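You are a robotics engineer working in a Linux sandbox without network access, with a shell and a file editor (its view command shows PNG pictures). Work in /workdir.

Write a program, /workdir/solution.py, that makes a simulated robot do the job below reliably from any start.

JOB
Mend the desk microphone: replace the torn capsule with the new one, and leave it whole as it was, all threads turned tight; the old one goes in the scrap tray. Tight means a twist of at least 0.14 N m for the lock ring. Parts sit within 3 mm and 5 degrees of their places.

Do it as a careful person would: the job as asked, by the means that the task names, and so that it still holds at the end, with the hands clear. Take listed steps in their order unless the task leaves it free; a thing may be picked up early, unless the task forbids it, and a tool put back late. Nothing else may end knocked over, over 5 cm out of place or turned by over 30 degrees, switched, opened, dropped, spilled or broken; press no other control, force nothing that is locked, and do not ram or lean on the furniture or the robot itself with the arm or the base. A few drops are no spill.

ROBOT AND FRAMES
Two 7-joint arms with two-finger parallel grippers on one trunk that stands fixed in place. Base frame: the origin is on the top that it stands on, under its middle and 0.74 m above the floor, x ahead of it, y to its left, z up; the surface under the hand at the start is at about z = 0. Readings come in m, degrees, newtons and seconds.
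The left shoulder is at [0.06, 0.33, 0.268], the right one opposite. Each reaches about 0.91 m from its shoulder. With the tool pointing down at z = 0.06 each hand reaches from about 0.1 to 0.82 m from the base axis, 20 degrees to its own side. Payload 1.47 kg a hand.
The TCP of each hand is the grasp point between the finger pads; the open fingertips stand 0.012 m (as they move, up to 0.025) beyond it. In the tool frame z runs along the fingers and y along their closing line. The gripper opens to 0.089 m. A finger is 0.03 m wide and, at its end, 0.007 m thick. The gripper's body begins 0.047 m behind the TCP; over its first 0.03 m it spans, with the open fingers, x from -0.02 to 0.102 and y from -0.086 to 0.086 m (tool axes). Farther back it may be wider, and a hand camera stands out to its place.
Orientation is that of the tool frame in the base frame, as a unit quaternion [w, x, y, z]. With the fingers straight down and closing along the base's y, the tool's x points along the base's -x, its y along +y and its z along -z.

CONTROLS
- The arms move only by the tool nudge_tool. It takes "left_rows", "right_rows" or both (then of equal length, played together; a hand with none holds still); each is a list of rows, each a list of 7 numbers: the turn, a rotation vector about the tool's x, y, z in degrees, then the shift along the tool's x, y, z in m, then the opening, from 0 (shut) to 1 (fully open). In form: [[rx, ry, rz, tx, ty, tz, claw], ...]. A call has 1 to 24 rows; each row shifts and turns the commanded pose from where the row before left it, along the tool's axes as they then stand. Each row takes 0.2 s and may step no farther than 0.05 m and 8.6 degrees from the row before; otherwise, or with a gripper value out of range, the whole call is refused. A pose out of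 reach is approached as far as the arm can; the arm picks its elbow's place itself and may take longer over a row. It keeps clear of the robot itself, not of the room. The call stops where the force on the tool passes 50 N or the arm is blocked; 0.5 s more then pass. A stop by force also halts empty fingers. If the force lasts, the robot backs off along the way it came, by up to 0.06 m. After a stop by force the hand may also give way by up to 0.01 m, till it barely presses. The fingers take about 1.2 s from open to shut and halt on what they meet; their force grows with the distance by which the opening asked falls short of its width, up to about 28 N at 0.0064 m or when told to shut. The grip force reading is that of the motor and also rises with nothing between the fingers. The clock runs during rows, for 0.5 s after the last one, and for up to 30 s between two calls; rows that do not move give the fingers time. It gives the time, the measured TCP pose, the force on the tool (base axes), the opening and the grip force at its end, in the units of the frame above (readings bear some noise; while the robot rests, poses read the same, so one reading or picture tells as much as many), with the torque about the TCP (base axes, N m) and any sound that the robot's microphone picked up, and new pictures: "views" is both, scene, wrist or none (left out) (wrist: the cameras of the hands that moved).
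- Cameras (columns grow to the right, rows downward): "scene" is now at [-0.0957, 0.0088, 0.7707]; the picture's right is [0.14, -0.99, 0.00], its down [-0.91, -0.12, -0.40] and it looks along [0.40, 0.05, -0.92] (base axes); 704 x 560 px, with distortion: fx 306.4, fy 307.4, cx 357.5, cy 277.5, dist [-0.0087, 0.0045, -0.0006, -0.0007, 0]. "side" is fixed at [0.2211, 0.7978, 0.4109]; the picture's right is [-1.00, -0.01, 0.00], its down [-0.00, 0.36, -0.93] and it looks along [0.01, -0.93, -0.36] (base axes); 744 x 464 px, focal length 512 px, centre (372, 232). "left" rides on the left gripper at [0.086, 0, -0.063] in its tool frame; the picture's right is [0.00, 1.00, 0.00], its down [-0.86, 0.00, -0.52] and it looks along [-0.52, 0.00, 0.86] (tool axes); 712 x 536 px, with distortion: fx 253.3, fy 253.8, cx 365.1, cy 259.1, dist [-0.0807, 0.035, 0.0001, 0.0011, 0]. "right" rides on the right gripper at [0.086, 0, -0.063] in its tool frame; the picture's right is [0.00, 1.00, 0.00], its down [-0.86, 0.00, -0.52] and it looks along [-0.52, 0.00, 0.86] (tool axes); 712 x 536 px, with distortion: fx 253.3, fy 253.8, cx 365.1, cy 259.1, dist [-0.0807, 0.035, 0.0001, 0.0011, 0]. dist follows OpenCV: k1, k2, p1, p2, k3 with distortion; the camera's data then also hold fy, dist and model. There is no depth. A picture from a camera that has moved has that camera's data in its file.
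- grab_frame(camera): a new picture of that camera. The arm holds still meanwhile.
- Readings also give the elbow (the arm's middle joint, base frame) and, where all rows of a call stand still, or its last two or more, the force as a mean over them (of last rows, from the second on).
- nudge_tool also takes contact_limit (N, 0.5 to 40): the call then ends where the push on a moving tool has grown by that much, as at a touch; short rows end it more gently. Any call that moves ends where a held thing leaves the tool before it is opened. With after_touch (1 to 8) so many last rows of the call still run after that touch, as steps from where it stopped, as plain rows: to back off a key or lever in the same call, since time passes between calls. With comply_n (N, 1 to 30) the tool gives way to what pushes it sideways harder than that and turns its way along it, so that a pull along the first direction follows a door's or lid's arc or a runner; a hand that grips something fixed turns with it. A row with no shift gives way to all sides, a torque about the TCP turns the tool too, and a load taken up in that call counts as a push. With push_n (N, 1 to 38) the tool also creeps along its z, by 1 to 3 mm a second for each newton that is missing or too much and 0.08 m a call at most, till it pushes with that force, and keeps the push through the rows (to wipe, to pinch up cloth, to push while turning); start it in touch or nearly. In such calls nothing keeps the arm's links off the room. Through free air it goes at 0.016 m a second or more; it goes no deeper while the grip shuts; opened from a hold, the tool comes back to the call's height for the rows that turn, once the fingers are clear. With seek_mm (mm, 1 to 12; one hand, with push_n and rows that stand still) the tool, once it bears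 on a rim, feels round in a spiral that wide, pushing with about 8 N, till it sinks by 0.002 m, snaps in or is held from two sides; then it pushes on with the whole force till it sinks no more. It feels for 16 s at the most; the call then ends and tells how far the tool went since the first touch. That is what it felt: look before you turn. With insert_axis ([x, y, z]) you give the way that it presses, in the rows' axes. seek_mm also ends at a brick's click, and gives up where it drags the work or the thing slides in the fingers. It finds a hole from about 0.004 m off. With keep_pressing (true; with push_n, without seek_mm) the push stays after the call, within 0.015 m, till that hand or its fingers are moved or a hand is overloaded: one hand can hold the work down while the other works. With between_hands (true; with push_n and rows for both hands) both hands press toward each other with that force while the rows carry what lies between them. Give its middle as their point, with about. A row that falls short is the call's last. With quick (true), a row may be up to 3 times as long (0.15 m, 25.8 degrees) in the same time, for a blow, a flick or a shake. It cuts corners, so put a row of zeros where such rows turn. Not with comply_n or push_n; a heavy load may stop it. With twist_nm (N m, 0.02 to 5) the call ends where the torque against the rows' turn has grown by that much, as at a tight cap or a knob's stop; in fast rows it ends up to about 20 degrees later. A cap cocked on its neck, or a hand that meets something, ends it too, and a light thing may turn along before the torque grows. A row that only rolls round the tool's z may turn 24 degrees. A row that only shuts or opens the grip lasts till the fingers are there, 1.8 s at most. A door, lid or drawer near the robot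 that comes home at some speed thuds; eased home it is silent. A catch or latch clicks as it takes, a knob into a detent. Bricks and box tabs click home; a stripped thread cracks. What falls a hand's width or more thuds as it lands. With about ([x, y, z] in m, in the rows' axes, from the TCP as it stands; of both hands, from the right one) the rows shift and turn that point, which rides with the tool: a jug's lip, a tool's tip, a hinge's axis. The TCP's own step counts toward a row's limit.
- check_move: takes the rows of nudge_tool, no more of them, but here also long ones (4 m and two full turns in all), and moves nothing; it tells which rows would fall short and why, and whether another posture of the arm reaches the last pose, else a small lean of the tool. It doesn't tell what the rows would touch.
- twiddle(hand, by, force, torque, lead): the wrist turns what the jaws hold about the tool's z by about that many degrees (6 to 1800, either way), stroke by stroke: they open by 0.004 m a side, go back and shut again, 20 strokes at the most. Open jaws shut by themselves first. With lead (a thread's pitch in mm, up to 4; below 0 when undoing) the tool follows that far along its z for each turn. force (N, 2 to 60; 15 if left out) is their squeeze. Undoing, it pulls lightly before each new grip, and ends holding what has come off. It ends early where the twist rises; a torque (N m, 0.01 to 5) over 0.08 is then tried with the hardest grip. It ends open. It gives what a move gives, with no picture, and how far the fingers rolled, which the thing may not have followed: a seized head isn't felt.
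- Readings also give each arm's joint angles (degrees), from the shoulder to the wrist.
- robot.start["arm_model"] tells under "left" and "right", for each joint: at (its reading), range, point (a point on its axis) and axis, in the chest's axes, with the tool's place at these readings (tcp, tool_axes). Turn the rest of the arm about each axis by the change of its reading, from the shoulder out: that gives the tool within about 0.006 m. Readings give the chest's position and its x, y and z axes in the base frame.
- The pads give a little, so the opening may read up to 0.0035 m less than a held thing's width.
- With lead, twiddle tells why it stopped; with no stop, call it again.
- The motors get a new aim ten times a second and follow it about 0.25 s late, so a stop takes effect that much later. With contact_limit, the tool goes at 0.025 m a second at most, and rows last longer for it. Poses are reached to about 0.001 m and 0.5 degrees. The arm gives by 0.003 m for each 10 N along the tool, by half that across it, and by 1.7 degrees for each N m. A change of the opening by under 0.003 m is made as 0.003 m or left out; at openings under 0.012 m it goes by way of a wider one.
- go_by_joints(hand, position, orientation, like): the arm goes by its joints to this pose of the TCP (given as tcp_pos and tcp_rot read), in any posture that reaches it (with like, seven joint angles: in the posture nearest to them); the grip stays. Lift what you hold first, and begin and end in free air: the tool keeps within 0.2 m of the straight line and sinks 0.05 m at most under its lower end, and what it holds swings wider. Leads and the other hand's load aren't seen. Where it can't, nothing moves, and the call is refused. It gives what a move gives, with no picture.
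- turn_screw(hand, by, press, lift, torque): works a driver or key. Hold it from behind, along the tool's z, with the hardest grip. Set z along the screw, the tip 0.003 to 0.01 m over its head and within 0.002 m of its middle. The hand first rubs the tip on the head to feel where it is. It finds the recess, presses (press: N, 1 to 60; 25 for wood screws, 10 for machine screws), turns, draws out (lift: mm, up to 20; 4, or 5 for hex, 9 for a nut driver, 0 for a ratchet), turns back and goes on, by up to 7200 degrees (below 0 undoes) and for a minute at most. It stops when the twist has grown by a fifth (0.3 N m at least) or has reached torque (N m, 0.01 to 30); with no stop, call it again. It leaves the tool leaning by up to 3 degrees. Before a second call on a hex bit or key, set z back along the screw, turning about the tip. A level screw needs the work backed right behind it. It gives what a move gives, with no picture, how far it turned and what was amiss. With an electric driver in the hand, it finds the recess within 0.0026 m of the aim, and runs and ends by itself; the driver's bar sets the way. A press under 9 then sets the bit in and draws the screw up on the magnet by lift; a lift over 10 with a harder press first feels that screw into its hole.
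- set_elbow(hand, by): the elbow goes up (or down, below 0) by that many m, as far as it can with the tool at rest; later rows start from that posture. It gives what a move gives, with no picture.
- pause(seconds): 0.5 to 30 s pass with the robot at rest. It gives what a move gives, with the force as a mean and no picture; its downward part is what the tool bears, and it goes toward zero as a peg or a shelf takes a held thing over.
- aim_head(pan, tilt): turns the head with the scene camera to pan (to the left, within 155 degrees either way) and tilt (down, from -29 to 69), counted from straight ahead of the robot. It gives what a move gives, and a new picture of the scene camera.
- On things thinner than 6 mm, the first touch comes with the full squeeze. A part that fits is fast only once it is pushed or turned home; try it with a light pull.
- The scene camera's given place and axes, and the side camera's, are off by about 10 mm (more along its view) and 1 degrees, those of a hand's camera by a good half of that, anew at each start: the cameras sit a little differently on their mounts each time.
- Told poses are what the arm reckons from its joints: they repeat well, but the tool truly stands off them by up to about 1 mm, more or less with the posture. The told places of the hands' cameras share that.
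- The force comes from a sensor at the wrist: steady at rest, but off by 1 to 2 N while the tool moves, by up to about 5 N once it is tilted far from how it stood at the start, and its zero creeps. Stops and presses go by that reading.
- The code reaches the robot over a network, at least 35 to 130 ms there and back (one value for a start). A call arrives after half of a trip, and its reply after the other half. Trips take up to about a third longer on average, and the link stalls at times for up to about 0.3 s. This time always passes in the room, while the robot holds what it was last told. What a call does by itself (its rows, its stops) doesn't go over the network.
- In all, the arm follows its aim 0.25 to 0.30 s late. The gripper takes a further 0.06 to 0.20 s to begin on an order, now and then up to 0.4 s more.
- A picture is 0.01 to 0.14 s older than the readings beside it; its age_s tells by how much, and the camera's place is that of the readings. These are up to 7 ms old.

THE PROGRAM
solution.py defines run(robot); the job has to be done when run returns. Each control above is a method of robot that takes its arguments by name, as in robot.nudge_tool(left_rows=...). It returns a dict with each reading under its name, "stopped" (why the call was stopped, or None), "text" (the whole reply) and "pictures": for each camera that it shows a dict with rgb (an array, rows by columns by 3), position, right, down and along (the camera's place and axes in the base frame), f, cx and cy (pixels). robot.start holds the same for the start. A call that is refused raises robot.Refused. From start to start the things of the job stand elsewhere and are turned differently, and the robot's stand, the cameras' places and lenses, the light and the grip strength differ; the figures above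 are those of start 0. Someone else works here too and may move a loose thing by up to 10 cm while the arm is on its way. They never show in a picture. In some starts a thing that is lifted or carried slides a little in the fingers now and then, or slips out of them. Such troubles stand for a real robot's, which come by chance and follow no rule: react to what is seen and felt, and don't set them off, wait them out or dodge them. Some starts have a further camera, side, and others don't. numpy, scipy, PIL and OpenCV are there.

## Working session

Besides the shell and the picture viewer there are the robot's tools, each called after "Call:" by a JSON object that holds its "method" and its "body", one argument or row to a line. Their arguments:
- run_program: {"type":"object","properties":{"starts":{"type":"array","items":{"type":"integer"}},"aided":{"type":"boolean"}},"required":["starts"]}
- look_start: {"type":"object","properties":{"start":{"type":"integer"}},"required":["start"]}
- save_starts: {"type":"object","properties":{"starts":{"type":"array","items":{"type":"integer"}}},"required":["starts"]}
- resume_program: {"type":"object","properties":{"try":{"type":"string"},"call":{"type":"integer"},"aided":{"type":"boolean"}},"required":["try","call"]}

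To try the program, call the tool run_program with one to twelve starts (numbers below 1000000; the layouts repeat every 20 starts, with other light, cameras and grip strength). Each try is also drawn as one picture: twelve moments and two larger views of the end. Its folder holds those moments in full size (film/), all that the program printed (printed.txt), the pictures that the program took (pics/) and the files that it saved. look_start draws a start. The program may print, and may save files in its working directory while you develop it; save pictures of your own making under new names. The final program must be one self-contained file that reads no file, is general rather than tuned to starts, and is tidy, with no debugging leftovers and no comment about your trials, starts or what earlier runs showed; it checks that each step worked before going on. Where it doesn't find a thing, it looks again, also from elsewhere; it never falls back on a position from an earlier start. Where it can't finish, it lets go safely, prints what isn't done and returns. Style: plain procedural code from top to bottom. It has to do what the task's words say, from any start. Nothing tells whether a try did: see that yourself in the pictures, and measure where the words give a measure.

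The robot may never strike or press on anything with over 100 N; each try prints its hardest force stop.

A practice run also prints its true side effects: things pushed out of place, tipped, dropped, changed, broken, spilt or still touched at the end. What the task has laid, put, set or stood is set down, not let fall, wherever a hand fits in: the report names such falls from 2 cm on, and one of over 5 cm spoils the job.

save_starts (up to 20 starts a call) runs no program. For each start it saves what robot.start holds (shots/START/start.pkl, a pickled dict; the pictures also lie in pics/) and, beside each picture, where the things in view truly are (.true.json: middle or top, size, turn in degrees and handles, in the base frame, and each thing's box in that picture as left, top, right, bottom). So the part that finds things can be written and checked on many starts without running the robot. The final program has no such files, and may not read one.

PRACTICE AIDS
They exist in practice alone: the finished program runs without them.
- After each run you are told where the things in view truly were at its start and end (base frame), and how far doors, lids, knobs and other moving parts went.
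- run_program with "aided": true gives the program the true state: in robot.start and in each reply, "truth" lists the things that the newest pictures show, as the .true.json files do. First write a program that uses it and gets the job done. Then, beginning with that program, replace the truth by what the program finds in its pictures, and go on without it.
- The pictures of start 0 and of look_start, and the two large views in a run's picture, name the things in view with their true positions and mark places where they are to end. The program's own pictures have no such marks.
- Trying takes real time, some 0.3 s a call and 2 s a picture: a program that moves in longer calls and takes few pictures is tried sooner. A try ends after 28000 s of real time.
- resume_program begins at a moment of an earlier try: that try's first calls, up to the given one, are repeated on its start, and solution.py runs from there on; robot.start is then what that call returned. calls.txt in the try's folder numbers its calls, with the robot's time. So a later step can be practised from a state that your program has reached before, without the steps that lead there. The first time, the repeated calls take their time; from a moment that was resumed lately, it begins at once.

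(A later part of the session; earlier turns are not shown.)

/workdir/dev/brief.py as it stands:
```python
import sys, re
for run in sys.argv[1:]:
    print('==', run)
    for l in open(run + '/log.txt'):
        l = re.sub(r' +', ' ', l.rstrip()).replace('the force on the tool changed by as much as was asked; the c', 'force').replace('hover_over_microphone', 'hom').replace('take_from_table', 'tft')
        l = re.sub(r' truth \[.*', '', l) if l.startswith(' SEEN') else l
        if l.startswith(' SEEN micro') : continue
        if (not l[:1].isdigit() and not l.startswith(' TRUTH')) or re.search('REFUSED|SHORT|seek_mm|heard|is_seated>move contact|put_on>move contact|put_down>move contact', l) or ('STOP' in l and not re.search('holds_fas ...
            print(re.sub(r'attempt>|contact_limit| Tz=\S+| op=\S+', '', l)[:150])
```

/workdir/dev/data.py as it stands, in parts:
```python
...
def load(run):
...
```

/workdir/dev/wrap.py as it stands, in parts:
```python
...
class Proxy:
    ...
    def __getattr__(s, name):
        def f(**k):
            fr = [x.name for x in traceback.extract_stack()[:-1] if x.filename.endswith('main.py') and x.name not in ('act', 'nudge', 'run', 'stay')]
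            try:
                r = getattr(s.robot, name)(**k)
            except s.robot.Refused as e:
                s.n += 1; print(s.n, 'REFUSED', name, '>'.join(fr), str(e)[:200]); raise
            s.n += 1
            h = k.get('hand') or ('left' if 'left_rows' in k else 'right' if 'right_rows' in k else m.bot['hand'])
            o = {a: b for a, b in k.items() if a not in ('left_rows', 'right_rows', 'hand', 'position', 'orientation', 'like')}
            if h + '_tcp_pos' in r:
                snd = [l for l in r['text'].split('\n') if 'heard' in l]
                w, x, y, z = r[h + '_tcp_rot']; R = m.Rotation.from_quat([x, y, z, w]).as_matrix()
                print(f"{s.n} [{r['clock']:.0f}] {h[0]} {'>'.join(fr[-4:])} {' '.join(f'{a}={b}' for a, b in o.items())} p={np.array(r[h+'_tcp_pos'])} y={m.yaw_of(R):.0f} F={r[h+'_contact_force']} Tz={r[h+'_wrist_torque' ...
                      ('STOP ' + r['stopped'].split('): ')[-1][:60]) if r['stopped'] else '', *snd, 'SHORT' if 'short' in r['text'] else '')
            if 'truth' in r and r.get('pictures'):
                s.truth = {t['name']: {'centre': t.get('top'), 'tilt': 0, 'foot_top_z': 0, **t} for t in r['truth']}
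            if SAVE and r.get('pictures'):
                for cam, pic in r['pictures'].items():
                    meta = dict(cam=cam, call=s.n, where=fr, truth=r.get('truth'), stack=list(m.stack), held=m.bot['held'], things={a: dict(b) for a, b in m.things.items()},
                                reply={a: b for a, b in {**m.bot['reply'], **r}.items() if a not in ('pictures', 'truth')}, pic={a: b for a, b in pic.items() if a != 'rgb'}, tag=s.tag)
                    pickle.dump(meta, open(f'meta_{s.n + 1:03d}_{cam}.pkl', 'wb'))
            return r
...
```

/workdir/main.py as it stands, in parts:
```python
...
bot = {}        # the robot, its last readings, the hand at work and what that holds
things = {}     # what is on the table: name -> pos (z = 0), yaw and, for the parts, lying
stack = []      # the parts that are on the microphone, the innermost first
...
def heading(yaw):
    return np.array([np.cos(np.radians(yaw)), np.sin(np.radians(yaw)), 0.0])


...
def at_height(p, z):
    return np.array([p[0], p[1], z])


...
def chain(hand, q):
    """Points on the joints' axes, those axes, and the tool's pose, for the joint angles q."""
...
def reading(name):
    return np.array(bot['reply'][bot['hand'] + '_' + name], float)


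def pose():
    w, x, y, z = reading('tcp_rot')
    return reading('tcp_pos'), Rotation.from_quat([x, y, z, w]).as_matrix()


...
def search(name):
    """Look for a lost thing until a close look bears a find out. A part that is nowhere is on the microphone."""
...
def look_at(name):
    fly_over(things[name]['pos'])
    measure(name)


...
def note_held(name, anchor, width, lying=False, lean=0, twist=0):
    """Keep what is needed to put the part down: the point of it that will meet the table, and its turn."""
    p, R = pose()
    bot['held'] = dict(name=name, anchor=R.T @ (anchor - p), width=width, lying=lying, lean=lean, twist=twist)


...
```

```bash
cd /workdir && python3 dev/brief.py runs/031_start54 | head -40
```

```text
== runs/031_start54
 SEEN scrap tray err -13.4 -2.2 yaw 0.9 score 0.55
 SEEN new capsule err -8.5 0.5 yaw -1.6 lying score 0.52
 SEEN new capsule err -0.5 -0.9 yaw 2.9 lying score 0.52
29 REFUSED go_by_joints prepare>make_ready>set_aside_for_fitting>set_aside>put_down>travel><genexpr>>swing it found no way there; nothing moved
Could not stand the new capsule up yet: the right arm was held up on its way.
33 [54] r draw_back>set_aside>put_down>move =2 p=[ 0.3906 -0.1099 0.0376] y=117 F=[0.2, 0.3, -0.5] STOP force
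Could not unscrew the lock ring yet: the lock ring does not come off.
122 [226] r put_down>travel><genexpr>>swing p=[0.1413 0.1156 0.2145] y=-10 F=[-0.1, 0.1, 0.1] STOP the held thing left the tool; the commanded pose is
Could not unscrew the lock ring yet: the right arm was held up on its way.
Could not unscrew the lock ring yet: the lock ring slipped out of the fingers.
UNSEEN lock ring None truth ([0.142, 0.117, 0.088], 0)
UNSEEN lock ring None truth ([0.142, 0.117, 0.088], 0)
UNSEEN lock ring None truth ([0.142, 0.117, 0.088], 0)
MISSEEN lock ring err -231.7 -151.1 yaw 179.9 lying score 0.21 truth [0.142, 0.117, 0.088] tilt 0
UNSEEN lock ring None truth ([0.142, 0.117, 0.088], 0)
MISSEEN lock ring err -63.9 -124.2 yaw 78.0 lying score 0.42 truth [0.142, 0.117, 0.088] tilt 0
MISSEEN lock ring err -99.0 -167.4 yaw 161.3 lying score 0.25 truth [0.142, 0.117, 0.088] tilt 0
151 [271] r remove>take_off>move =10 p=[0.1417 0.1149 0.1338] y=-101 F=[0.0, 0.3, -0.2] STOP force
Could not take off the grille yet: the mesh grille is caught on the microphone.
152 [273] r draw_back>rise>move p=[0.1419 0.1162 0.2178] y=-101 F=[-0.1, 0.1, 0.7] STOP the held thing left the tool; the commanded pose is now the
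Could not take off the grille yet: the mesh grille slipped out of the fingers.
MISSEEN mesh grille err -88.0 164.8 yaw 0.0 score 0.11 truth [0.142, 0.114, 0.119] tilt 0
UNSEEN mesh grille None truth ([0.142, 0.114, 0.119], 0)
MISSEEN mesh grille err -45.1 175.5 yaw 90.4 lying score 0.14 truth [0.142, 0.114, 0.119] tilt 0
UNSEEN mesh grille None truth ([0.142, 0.114, 0.119], 0)
UNSEEN mesh grille None truth ([0.142, 0.114, 0.119], 0)
MISSEEN mesh grille err -153.6 -429.2 yaw 0.0 score 0.23 truth [0.142, 0.114, 0.119] tilt 0
MISSEEN mesh grille err -169.1 -463.8 yaw 0.0 score 0.11 truth [0.142, 0.114, 0.119] tilt 0
Could not take off the pop screen yet: the right arm was held up on its way.
Could not take off the pop screen yet: the right arm was held up on its way.
Could not take off the pop screen yet: the fingers did not close on the pop screen.
Could not take off the pop screen yet: the fingers did not close on the pop screen.
Could not take off the pop screen yet: the fingers did not close on the pop screen.
Could not take off the pop screen yet: the fingers did not close on the pop screen.
Could not take off the pop screen yet: the fingers did not close on the pop screen.
Not done: take off the pop screen; pull off the torn capsule; put the torn capsule in the scrap tray; fit the new capsule; put the pop screen back; pu
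END calls 230 clock 396 cpu 12
```

```bash
cd /workdir && cat > dev/c.sh <<'E'
sed -E 's/ +/ /g; s/the force on the tool changed by as much as was asked; the c/force/; s/hover_over_microphone/hom/; s/take_from_table/tft/; s/attempt>//; s/set_aside_for_fitting/saff/; s/><genexpr>//; s/ Tz=-?0\.0[01]?\b//; s/ F=\[-?0\.[0-9], -?0\.[0-9], -?0\.[0-9]\]//' | cut -c1-${1:-170}
E
echo 48; grep -n -m1 -B12 -A32 'Could not' runs/031_start48/log.txt | cut -d- -f2- | sh dev/c.sh; echo 50; grep -m1 -B8 -A14 'Could not' runs/031_start50/log.txt | sh dev/c.sh; for i in 44 46 72; do echo $i; grep -m1 -B5 'Could not' runs/031_start$i/log.txt | sh dev/c.sh; done
```

```text
48
176 [264] r remove>take_off>reach_for>move p=[0.0743 0.1648 0.1748] y=-137 op=0.0484 
177 [266] r remove>take_off>reach_for>move contact_limit=4 p=[0.0745 0.1654 0.1351] y=-136 op=0.0484 
178 [268] r take_off>close_on_microphone>close_on>jaws p=[0.0746 0.1653 0.135 ] y=-136 Tz=-0.06 op=0.0121 
179 [270] r remove>take_off contact_limit=7 p=[0.0746 0.1652 0.135 ] y=-136 Tz=-0.09 op=0.0121 STOP force 
180 [271] r remove>take_off contact_limit=11 p=[0.0746 0.1652 0.135 ] y=-136 Tz=-0.08 op=0.0121 STOP force 
181 [274] r remove>take_off contact_limit=15 p=[0.0741 0.1651 0.135 ] y=-136 op=0.0121 STOP force 
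182 [278] r remove>take_off contact_limit=18 p=[0.0739 0.166 0.1511] y=-136 op=0.0121 heard: pop 
PULL below 18
183 [281] r remove>take_off>move contact_limit=10 p=[0.0744 0.1657 0.2157] y=-136 op=0.0121 
184 [283] r fly_over>travel>rise>move p=[0.0739 0.1664 0.2996] y=-136 op=0.0121 
185 [284] r fly_over>travel>swing p=[0.1062 0.0627 0.3185] y=-164 op=0.0121 
186 REFUSED go_by_joints scrap>look_at>fly_over>travel>swing it found no way there; nothing moved
191:Could not put the torn capsule in the scrap tray yet: the right arm was held up on its way.
187 [286] r put_down>travel>swing p=[ 0.2002 -0.0599 0.0967] y=-117 op=0.0121 
188 [287] r draw_back>set_aside>put_down>move p=[ 0.1992 -0.0603 0.057 ] y=-117 op=0.0121 
189 [289] r draw_back>set_aside>put_down>move contact_limit=2 p=[ 0.2002 -0.0604 0.0371] y=-117 op=0.0121 STOP force 
190 [290] r draw_back>set_aside>put_down>jaws p=[ 0.2002 -0.0604 0.0371] y=-117 op=0.0361 
191 [291] r set_aside>put_down>rise>move p=[ 0.1999 -0.0601 0.1033] y=-117 op=0.0361 
192 [292] r scrap>tft>jaws p=[ 0.2002 -0.0602 0.103 ] y=-117 op=0.048 
193 [293] r tft>travel>swing p=[ 0.2002 -0.0602 0.103 ] y=-117 op=0.048 
 SEEN torn capsule err 2.3 1.8 yaw 1.9 score 0.51 truth [0.199, -0.062, 0.019] tilt 0
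195 [294] r scrap>tft>move p=[ 0.2012 -0.0602 0.0673] y=-115 op=0.048 
196 [296] r scrap>tft>move contact_limit=4 p=[ 0.2014 -0.0601 0.0365] y=-115 op=0.048 
197 [298] r scrap>tft>close_on>jaws p=[ 0.2012 -0.0605 0.0368] y=-115 op=0.0121 
198 [299] r scrap>tft>move p=[ 0.2008 -0.0601 0.0874] y=-115 op=0.0121 
199 [301] r fly_over>travel>rise>move p=[ 0.1999 -0.0595 0.2988] y=-115 op=0.0121 
200 REFUSED go_by_joints scrap>look_at>fly_over>travel>swing it found no way there; nothing moved
Could not put the torn capsule in the scrap tray yet: the right arm was held up on its way.
201 [302] r put_down>travel>swing p=[ 0.2 -0.0602 0.097 ] y=-117 op=0.0121 
202 [303] r draw_back>set_aside>put_down>move p=[ 0.1994 -0.0606 0.0566] y=-118 op=0.0121 
203 [305] r draw_back>set_aside>put_down>move contact_limit=2 p=[ 0.1997 -0.0597 0.0368] y=-117 F=[-1.1, -0.1, 0.9] op=0.0121 STOP force 
204 [306] r draw_back>set_aside>put_down>jaws p=[ 0.1997 -0.0597 0.0367] y=-117 op=0.0361 
205 [307] r set_aside>put_down>rise>move p=[ 0.199 -0.0598 0.1025] y=-117 op=0.0361 
206 [310] r rest>travel>swing p=[ 0.2945 -0.2212 0.6015] y=-155 op=0.0361 
207 [311] r scrap>tft>jaws p=[ 0.2945 -0.2209 0.6013] y=-155 op=0.048 
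208 [314] r tft>travel>swing p=[ 0.1998 -0.0603 0.1029] y=-118 op=0.048 
 SEEN torn capsule err 2.0 2.6 yaw 1.9 score 0.50 truth [0.199, -0.062, 0.019] tilt 0
210 [315] r scrap>tft>move p=[ 0.2006 -0.0592 0.0675] y=-115 op=0.048 
211 [317] r scrap>tft>move contact_limit=4 p=[ 0.201 -0.0595 0.0371] y=-115 op=0.048 
212 [319] r scrap>tft>close_on>jaws p=[ 0.201 -0.0596 0.037 ] y=-115 op=0.0121 
213 [320] r scrap>tft>move p=[ 0.2011 -0.059 0.0866] y=-115 op=0.0121 
214 [322] r fly_over>travel>rise>move p=[ 0.2008 -0.0586 0.3007] y=-115 op=0.0121 
215 REFUSED go_by_joints scrap>look_at>fly_over>travel>swing it found no way there; nothing moved
Could not put the torn capsule in the scrap tray yet: the right arm was held up on its way.
216 [324] r put_down>travel>swing p=[ 0.2004 -0.0599 0.097 ] y=-117 op=0.0121 
50
36 [54] l tft>travel>swing p=[0.2589 0.0309 0.0926] y=-159 Tz=-0.02 op=0.0476 
 SEEN new capsule err -1.1 1.1 yaw 1.2 lying score 0.52 truth [0.264, 0.031, 0.007] tilt 92
38 [56] l tft>travel>swing p=[0.2467 0.0267 0.0978] y=-160 op=0.0476 
39 [57] l prepare>make_ready>tft>move p=[0.2478 0.0262 0.0561] y=-160 op=0.0476 
40 [59] l prepare>make_ready>tft>move contact_limit=4 p=[0.2474 0.027 0.0275] y=-160 op=0.0476 
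41 [60] l make_ready>tft>close_on>jaws p=[0.2474 0.027 0.0277] y=-160 op=0.028 
42 [61] l prepare>make_ready>tft>move p=[0.2472 0.0266 0.078 ] y=-160 op=0.028 
43 REFUSED go_by_joints prepare>make_ready>saff>set_aside>put_down>travel>swing it found no way there; nothing moved
Could not stand the new capsule up yet: the left arm was held up on its way.
44 [63] l draw_back>rise>move p=[0.2468 0.0261 0.215 ] y=-160 op=0.028 
45 REFUSED go_by_joints draw_back>set_aside>put_down>travel>swing it found no way there; nothing moved
Could not stand the new capsule up yet: the left arm was held up on its way.
46 REFUSED go_by_joints draw_back>set_aside>put_down>travel>swing it found no way there; nothing moved
Could not stand the new capsule up yet: the left arm was held up on its way.
47 REFUSED go_by_joints draw_back>set_aside>put_down>travel>swing it found no way there; nothing moved
Could not stand the new capsule up yet: the left arm was held up on its way.
48 REFUSED go_by_joints draw_back>set_aside>put_down>travel>swing it found no way there; nothing moved
Could not stand the new capsule up yet: the left arm was held up on its way.
49 REFUSED go_by_joints draw_back>set_aside>put_down>travel>swing it found no way there; nothing moved
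Could not stand the new capsule up yet: the left arm was held up on its way.
50 REFUSED go_by_joints draw_back>set_aside>put_down>travel>swing it found no way there; nothing moved
Could not stand the new capsule up yet: the left arm was held up on its way.
Not done: stand the new capsule up; unscrew the lock ring; take off the grille; take off the pop screen; pull off the torn capsule; put the torn capsule in the scrap tray
44
41 [64] l prepare>make_ready>tft>move p=[0.21 0.0075 0.0555] y=33 Tz=-0.07 op=0.0476 
42 [66] l prepare>make_ready>tft>move contact_limit=4 p=[0.211 0.0067 0.028 ] y=33 Tz=-0.07 op=0.0476 
43 [68] l make_ready>tft>close_on>jaws p=[0.2108 0.0069 0.0279] y=33 Tz=-0.08 op=0.028 
44 [69] l prepare>make_ready>tft>move p=[0.2107 0.0072 0.0782] y=33 Tz=-0.1 op=0.028 
45 REFUSED go_by_joints prepare>make_ready>saff>set_aside>put_down>travel>swing it found no way there; nothing moved
Could not stand the new capsule up yet: the left arm was held up on its way.
46
23 [38] r tft>travel>swing p=[ 0.2154 -0.171 0.1006] y=113 Tz=0.04 op=0.0483 
24 [39] r prepare>make_ready>tft>move p=[ 0.2148 -0.1717 0.0581] y=113 Tz=0.04 op=0.0483 
25 [41] r prepare>make_ready>tft>move contact_limit=4 p=[ 0.215 -0.172 0.0297] y=113 F=[-1.0, 0.4, 0.3] Tz=0.05 op=0.0483 
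26 [43] r make_ready>tft>close_on>jaws p=[ 0.2151 -0.1719 0.0298] y=113 F=[-1.1, 0.4, 0.5] Tz=0.06 op=0.0 
27 [44] r make_ready>tft>close_on>jaws p=[ 0.2151 -0.1719 0.0298] y=113 F=[-1.0, 0.4, 0.3] Tz=0.05 op=0.048 
Could not stand the new capsule up yet: the fingers did not close on the new capsule.
72
45 [64] r prepare>make_ready>tft>move p=[0.2767 0.0266 0.056 ] y=-162 F=[-1.7, -0.9, 1.1] Tz=0.05 op=0.0475 
46 [65] r prepare>make_ready>tft>move contact_limit=4 p=[0.2762 0.026 0.0282] y=-162 F=[-1.4, -0.9, 1.6] Tz=0.07 op=0.0475 
47 [67] r make_ready>tft>close_on>jaws p=[0.2762 0.026 0.0283] y=-162 F=[-1.9, -1.2, 2.4] Tz=0.04 op=0.0281 
48 [68] r prepare>make_ready>tft>move p=[0.2769 0.0264 0.0781] y=-162 F=[-1.5, -0.8, 0.8] Tz=0.04 op=0.0281 
49 REFUSED go_by_joints prepare>make_ready>saff>set_aside>put_down>travel>swing it found no way there; nothing moved
Could not stand the new capsule up yet: the right arm was held up on its way.
```

```bash
cd /workdir && cat > /tmp/o.py <<'E'
import re,glob,numpy as np
def P(l): return np.array(list(map(float,re.search(r'p=\[([^\]]*)\]',l).group(1).split())))
for f in sorted(glob.glob('runs/03[01]*/log.txt')):
    L=open(f).read().split('\n')
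    if 'The microphone is mended.' not in L: continue
    vis=None; out=[]; rolls=[]; held=None
    for i,l in enumerate(L):
        k=re.match(r'\s+SEEN microphone body err (\S+) (\S+).*truth \[(\S+), (\S+),',l)
        if k: a=np.array(list(map(float,k.groups()))); vis=a[2:]+a[:2]/1000
        if 'unscrew>roll' in l and len(rolls)<2: rolls.append(1000*(P(l)[:2]-vis))
        if 'put_on>jaws' in l: out.append(1000*(P(L[i-1])[:2]-vis))
        if 'tighten>roll' in l: t=1000*(P(l)[:2]-vis)
    print(f[5:16],'roll',*np.round(rolls,1),'seat',*np.round(out,1),'tight',t.round(1))
E
python3 /tmp/o.py
```

```text
030_start40 roll [-0.4 -1. ] [ 0.3 -1.1] seat [-0.2 -1.3] [0.3 0. ] [ 0.2 -0.7] [0.1 0.4] tight [ 0.1 -0.4]
030_start41 roll [1.6 0.7] [1.2 0.5] seat [ 0.9 -0.5] [ 0.5 -1.5] [ 1.2 -1. ] [1.5 0.7] tight [ 0.4 -0.4]
030_start45 roll [-0.1 -1.5] [ 0.  -1.2] seat [-0.2  0.2] [-0.3  0.1] [0.2 0.5] [1.8 1.1] tight [ 0.1 -0.9]
031_start42 roll [1.  0.3] [1.1 0.4] seat [1.4 1.5] [ 0.  -2.4] [ 0.3 -2.4] [ 0.9 -0.8] tight [0.6 0.2]
031_start43 roll [-2.1  1.4] [-1.2  1.4] seat [-0.3  1.2] [-0.3 -0.1] [0.7 2.1] [-0.5  0.1] tight [-0.4  0.6]
031_start44 roll [-1.  -0.2] [-0.7 -0.2] seat [-1.2 -0.7] [-1.1  0.2] [ 0.8 -3.9] [-0.4 -2.1] tight [-0.7  0. ]
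031_start46 roll [-0.6  1.2] [-1.3  1.4] seat [-1.2  2.2] [-0.3  1. ] [-1.   2.1] [0. 2.] tight [-0.4  0.9]
031_start47 roll [0.4 1.2] [0.9 0.9] seat [0.9 0.2] [1.1 2.7] [-0.1  0. ] [1.1 0.6] tight [-0.6 -0.4]
031_start49 roll [0.4 0.8] [0.9 0.7] seat [1.9 0.7] [1.  2.4] [1.2 2.2] [1.  0.6] tight [0.2 0.2]
031_start53 roll [-1.   0.6] [-0.7  0.8] seat [-1.1  0.1] [-2.1 -0.5] [-2.4 -0.1] [-0.3  1.5] tight [-0.7  0.7]
031_start72 roll [1.6 1. ] [1.3 1. ] seat [0.9 0.4] [0.  0.6] [0.3 1.9] [-0.2  1.7] tight [0.5 0.8]
```

```bash
cd /workdir && head -3 runs/031_start50/calls.txt; grep -n -i -E '^ *(42|43|44) ' runs/031_start50/calls.txt | cut -c1-420; grep -n -E '^ *(185|186|187) ' runs/031_start48/calls.txt | cut -c1-420; cat >> dev/wrap.py <<'E'
def restore(robot, run, call):
    """Set main's state as it was at the last picture before this call of an earlier try."""
    import glob
    f = max((f for f in glob.glob(f'/workdir/runs/{run}/meta_*.pkl') if int(f.split('_')[-2]) <= call + 1), key=lambda f: int(f.split('_')[-2]))
    d = pickle.load(open(f, 'rb')); start = pickle.load(open('/workdir/shots/0/start.pkl', 'rb')); P = Proxy(robot); P.n = call
    m.bot.update(robot=P, reply=robot.start, arms={}, mounts=dict(d.get('mounts', {})), claw=dict.fromkeys(m.SIDE, 1.0), working=d['cam'], hand=d['cam'], fitter=d.get('fitter', d['cam']), held=d['held'], snapped=False, failed=[])
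    m.things.clear(); m.things.update(d['things']); m.stack[:] = d['stack']
    for hand in m.SIDE:
        arm = m.bot['arms'][hand] = {key: np.array(value, float) for key, value in start['arm_model'][hand].items()}
        arm['point'] += start['chest position']; arm['tcp'] += start['chest position']
        m.bot['claw'][hand] = robot.start[hand + '_opening'] / .089 if robot.start[hand + '_grip_force'] < 8 else 0
    return P
E
sed -i "s/tag=s.tag)/tag=s.tag, mounts=dict(m.bot['mounts']), fitter=m.bot.get('fitter'))/; s/print(s.n, 'REFUSED', name, '>'.join(fr), str(e)\[:200\])/print(s.n, 'REFUSED', name, '>'.join(fr), str(e)[:200], 'from', m.reading('joint angles'), 'to', np.round(k.get('like', 0), 1))/" dev/wrap.py
```

```text
1 1.4 s nudge_tool
2 4.8 s go_by_joints
3 6.0 s nudge_tool
42:42 61.2 s nudge_tool
43:43 62.7 s nudge_tool
185:185 283.8 s go_by_joints
186:186 286.0 s go_by_joints
187:187 286.8 s nudge_tool
```

```bash
cd /workdir && cat > solution.py <<'E'
import sys; sys.path.insert(0,'/workdir/dev'); import wrap, numpy as np
m = wrap.m
def run(robot):
    wrap.SAVE = False
    if robot.start['left_tcp_pos'][2] < .2:
        P = wrap.restore(robot, '031_start50', 42); th = m.things.pop(m.NEW)
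        m.bot['fitter'] = 'left'
        m.note_held(m.NEW, m.at_height(th['pos'], .056) - .024 * m.heading(th['yaw']), .028, lean=35, twist=90)
        job = m.set_aside_for_fitting
    else:
        P = wrap.restore(robot, '031_start48', 185); m.stack[:] = []
        m.note_held(m.TORN, m.pose()[0] - .037 * m.UP, .012); job = lambda: m.look_at(m.TRAY)
    swing = m.swing
    def probe(q):
        if swing(q): return True
        h = m.bot['hand']; q0 = m.reading('joint angles')
        for t in np.linspace(0, 1, 7):
            pts, _, p, R = m.chain(h, q0 + t * (q - q0)); print('  path', p.round(3), 'elbow', pts[3].round(2), 'wrist', pts[5].round(2))
        for t in np.linspace(0, 1, 7)[1:]:
            print('hop', round(t, 2), swing(q0 + t * (q - q0)))
        raise SystemExit
    m.swing = probe
    try: job()
    except SystemExit: pass
E
```

```text
(no output)
```

Call:
{"method": "resume_program", "body": {
  "try": "runs/031_start50",
  "call": 42,
  "aided": true
}}

```text
start 50: the program ran to its end; ended at 70 s after 7 calls; force stops 0; side effects: cm capsule is still touched; picture: runs/032_start50/film.png
truly, at the start (base frame, m): microphone body middle [0.135, -0.147, 0.053], turned -137.0 degrees; mesh grille middle [0.135, -0.147, 0.119], turned -137.0 degrees; new capsule middle [0.288, -0.053, 0.007], turned -36.0 degrees; lock ring middle [0.135, -0.147, 0.085], turned -137.0 degrees; scrap tray top [0.225, 0.23, 0.003], turned -90.0 degrees; microphone leaflet middle [0.46, 0.013, 0.133], turned -81.0 degrees; lint free wipes box middle [0.295, -0.63, 0.03], turned -81.0 degrees; scrap tray middle [0.225, 0.23, 0.013], turned -90.0 degrees
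truly, at the end (base frame, m): microphone body middle [0.135, -0.147, 0.053], turned -137.0 degrees; mesh grille middle [0.135, -0.147, 0.119], turned -137.0 degrees; new capsule middle [0.259, 0.029, 0.079], turned 164.0 degrees; lock ring middle [0.135, -0.147, 0.085], turned -137.0 degrees; scrap tray top [0.225, 0.23, 0.003], turned -90.0 degrees; microphone leaflet middle [0.46, 0.013, 0.133], turned -81.0 degrees; scrap tray middle [0.225, 0.23, 0.013], turned -90.0 degrees
43 REFUSED go_by_joints set_aside_for_fitting>set_aside>put_down>travel><genexpr>>swing it found no way there; nothing moved from [ 83.6  10.2   2.6 143.1 -59.8  65.8 151.8] to [ 70.5  15.3   0.  121.8 -20.5  73.5 -24.5]
  path [0.247 0.026 0.078] elbow [0.07 0.23 0.55] wrist [0.08 0.   0.28]
  path [0.252 0.028 0.081] elbow [0.07 0.22 0.55] wrist [ 0.1  -0.01  0.29]
  path [0.255 0.029 0.084] elbow [0.08 0.22 0.54] wrist [ 0.12 -0.02  0.29]
  path [0.257 0.028 0.086] elbow [0.08 0.22 0.54] wrist [ 0.14 -0.04  0.3 ]
  path [0.256 0.024 0.089] elbow [0.09 0.21 0.54] wrist [ 0.16 -0.05  0.32]
  path [0.255 0.018 0.092] elbow [0.1  0.21 0.54] wrist [ 0.18 -0.06  0.33]
  path [0.253 0.009 0.096] elbow [0.1  0.21 0.54] wrist [ 0.2  -0.06  0.34]
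44 [63] l put_down>travel><genexpr>>swing  p=[0.2523 0.0275 0.0813] y=-170 F=[-0.1, -0.2, -0.5] Tz=0.0 op=0.028  
hop 0.17 True
45 [64] l put_down>travel><genexpr>>swing  p=[0.2555 0.0292 0.084 ] y=171 F=[0.1, -0.3, -0.8] Tz=0.01 op=0.028  
hop 0.33 True
46 [65] l put_down>travel><genexpr>>swing  p=[0.2568 0.0278 0.0859] y=141 F=[-0.2, -0.1, -0.5] Tz=-0.02 op=0.028  
hop 0.5 True
47 [67] l put_down>travel><genexpr>>swing  p=[0.2557 0.0239 0.0884] y=110 F=[-0.2, 0.1, -0.7] Tz=-0.04 op=0.028  
hop 0.67 True
48 [68] l put_down>travel><genexpr>>swing  p=[0.2546 0.0178 0.0917] y=90 F=[-0.1, 0.0, -0.3] Tz=-0.02 op=0.028  
hop 0.83 True
49 [70] l put_down>travel><genexpr>>swing  p=[0.2531 0.0089 0.0959] y=74 F=[-0.1, -0.1, -0.6] Tz=0.0 op=0.028  
hop 1.0 True
```

Call:
{"method": "resume_program", "body": {
  "try": "runs/031_start48",
  "call": 185,
  "aided": true
}}

```text
start 48: the program ran to its end; ended at 289 s after 7 calls; force stops 0; side effects: cm capsule torn is still touched; picture: runs/033_start48/film.png
truly, at the start (base frame, m): microphone body middle [0.074, 0.164, 0.053], turned -137.0 degrees; mesh grille middle [0.074, 0.164, 0.119], turned -137.0 degrees; new capsule middle [0.136, -0.003, 0.007], turned -58.0 degrees; lock ring middle [0.074, 0.164, 0.085], turned -137.0 degrees; scrap tray top [0.225, 0.43, 0.003], turned -90.0 degrees; microphone leaflet middle [0.471, 0.047, 0.133], turned -99.0 degrees; scrap tray middle [0.225, 0.43, 0.013], turned -90.0 degrees; silica gel box middle [0.295, 0.77, 0.03], turned -99.0 degrees
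truly, at the end (base frame, m): microphone body middle [0.074, 0.164, 0.053], turned -136.0 degrees; pop screen middle [0.109, 0.029, 0.025], turned -102.0 degrees; mesh grille middle [0.26, 0.209, 0.033], turned -65.0 degrees; new capsule middle [0.201, 0.03, 0.019], turned -21.0 degrees; lock ring middle [0.2, 0.12, 0.008], turned 103.0 degrees; torn capsule middle [0.162, 0.255, 0.324], turned 178.0 degrees; scrap tray top [0.225, 0.43, 0.003], turned -90.0 degrees; scrap tray middle [0.225, 0.43, 0.013], turned -90.0 degrees; microphone leaflet middle [0.471, 0.047, 0.133], turned -99.0 degrees
186 REFUSED go_by_joints look_at>fly_over>travel><genexpr>>swing it found no way there; nothing moved from [ 80.3 -16.4   2.3 118.9   1.3  77.4  65.9] to [78.6 47.3 -0.  35.7  0.  96.9 90. ]
  path [0.106 0.063 0.319] elbow [ 0.05 -0.36  0.56] wrist [ 0.1  -0.01  0.57]
  path [0.119 0.116 0.339] elbow [ 0.06 -0.31  0.56] wrist [0.11 0.04 0.59]
  path [0.133 0.167 0.35 ] elbow [ 0.07 -0.25  0.56] wrist [0.13 0.09 0.6 ]
  path [0.148 0.214 0.351] elbow [ 0.08 -0.2   0.54] wrist [0.14 0.14 0.6 ]
  path [0.163 0.255 0.342] elbow [ 0.09 -0.16  0.51] wrist [0.15 0.18 0.59]
  path [0.178 0.289 0.324] elbow [ 0.1  -0.12  0.47] wrist [0.17 0.21 0.57]
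  path [0.19  0.315 0.3  ] elbow [ 0.11 -0.08  0.43] wrist [0.18 0.24 0.55]
187 [285] r fly_over>travel><genexpr>>swing  p=[0.1187 0.116  0.3392] y=-168 F=[-1.0, 0.0, -0.1] Tz=-0.01 op=0.0121  
hop 0.17 True
188 [286] r fly_over>travel><genexpr>>swing  p=[0.133  0.1669 0.3504] y=-173 F=[-0.6, -0.1, -0.4] Tz=0.0 op=0.0121  
hop 0.33 True
189 [287] r fly_over>travel><genexpr>>swing  p=[0.1486 0.2137 0.3508] y=-177 F=[-0.7, -0.2, -0.1] Tz=0.0 op=0.0121  
hop 0.5 True
190 [288] r fly_over>travel><genexpr>>swing  p=[0.1635 0.2551 0.3421] y=178 F=[-1.0, -0.2, 0.1] Tz=0.0 op=0.0121  
hop 0.67 True
191 REFUSED go_by_joints look_at>fly_over>travel><genexpr>>swing it found no way there; nothing moved from [77.7 26.   2.9 63.5 -0.3 90.3 82.3] to [78.9 36.7  0.4 49.6  0.2 93.6 86. ]
hop 0.83 False
192 REFUSED go_by_joints look_at>fly_over>travel><genexpr>>swing it found no way there; nothing moved from [77.7 26.   2.9 63.5 -0.3 90.3 82.3] to [78.6 47.3 -0.  35.7  0.  96.9 90. ]
hop 1.0 False
```

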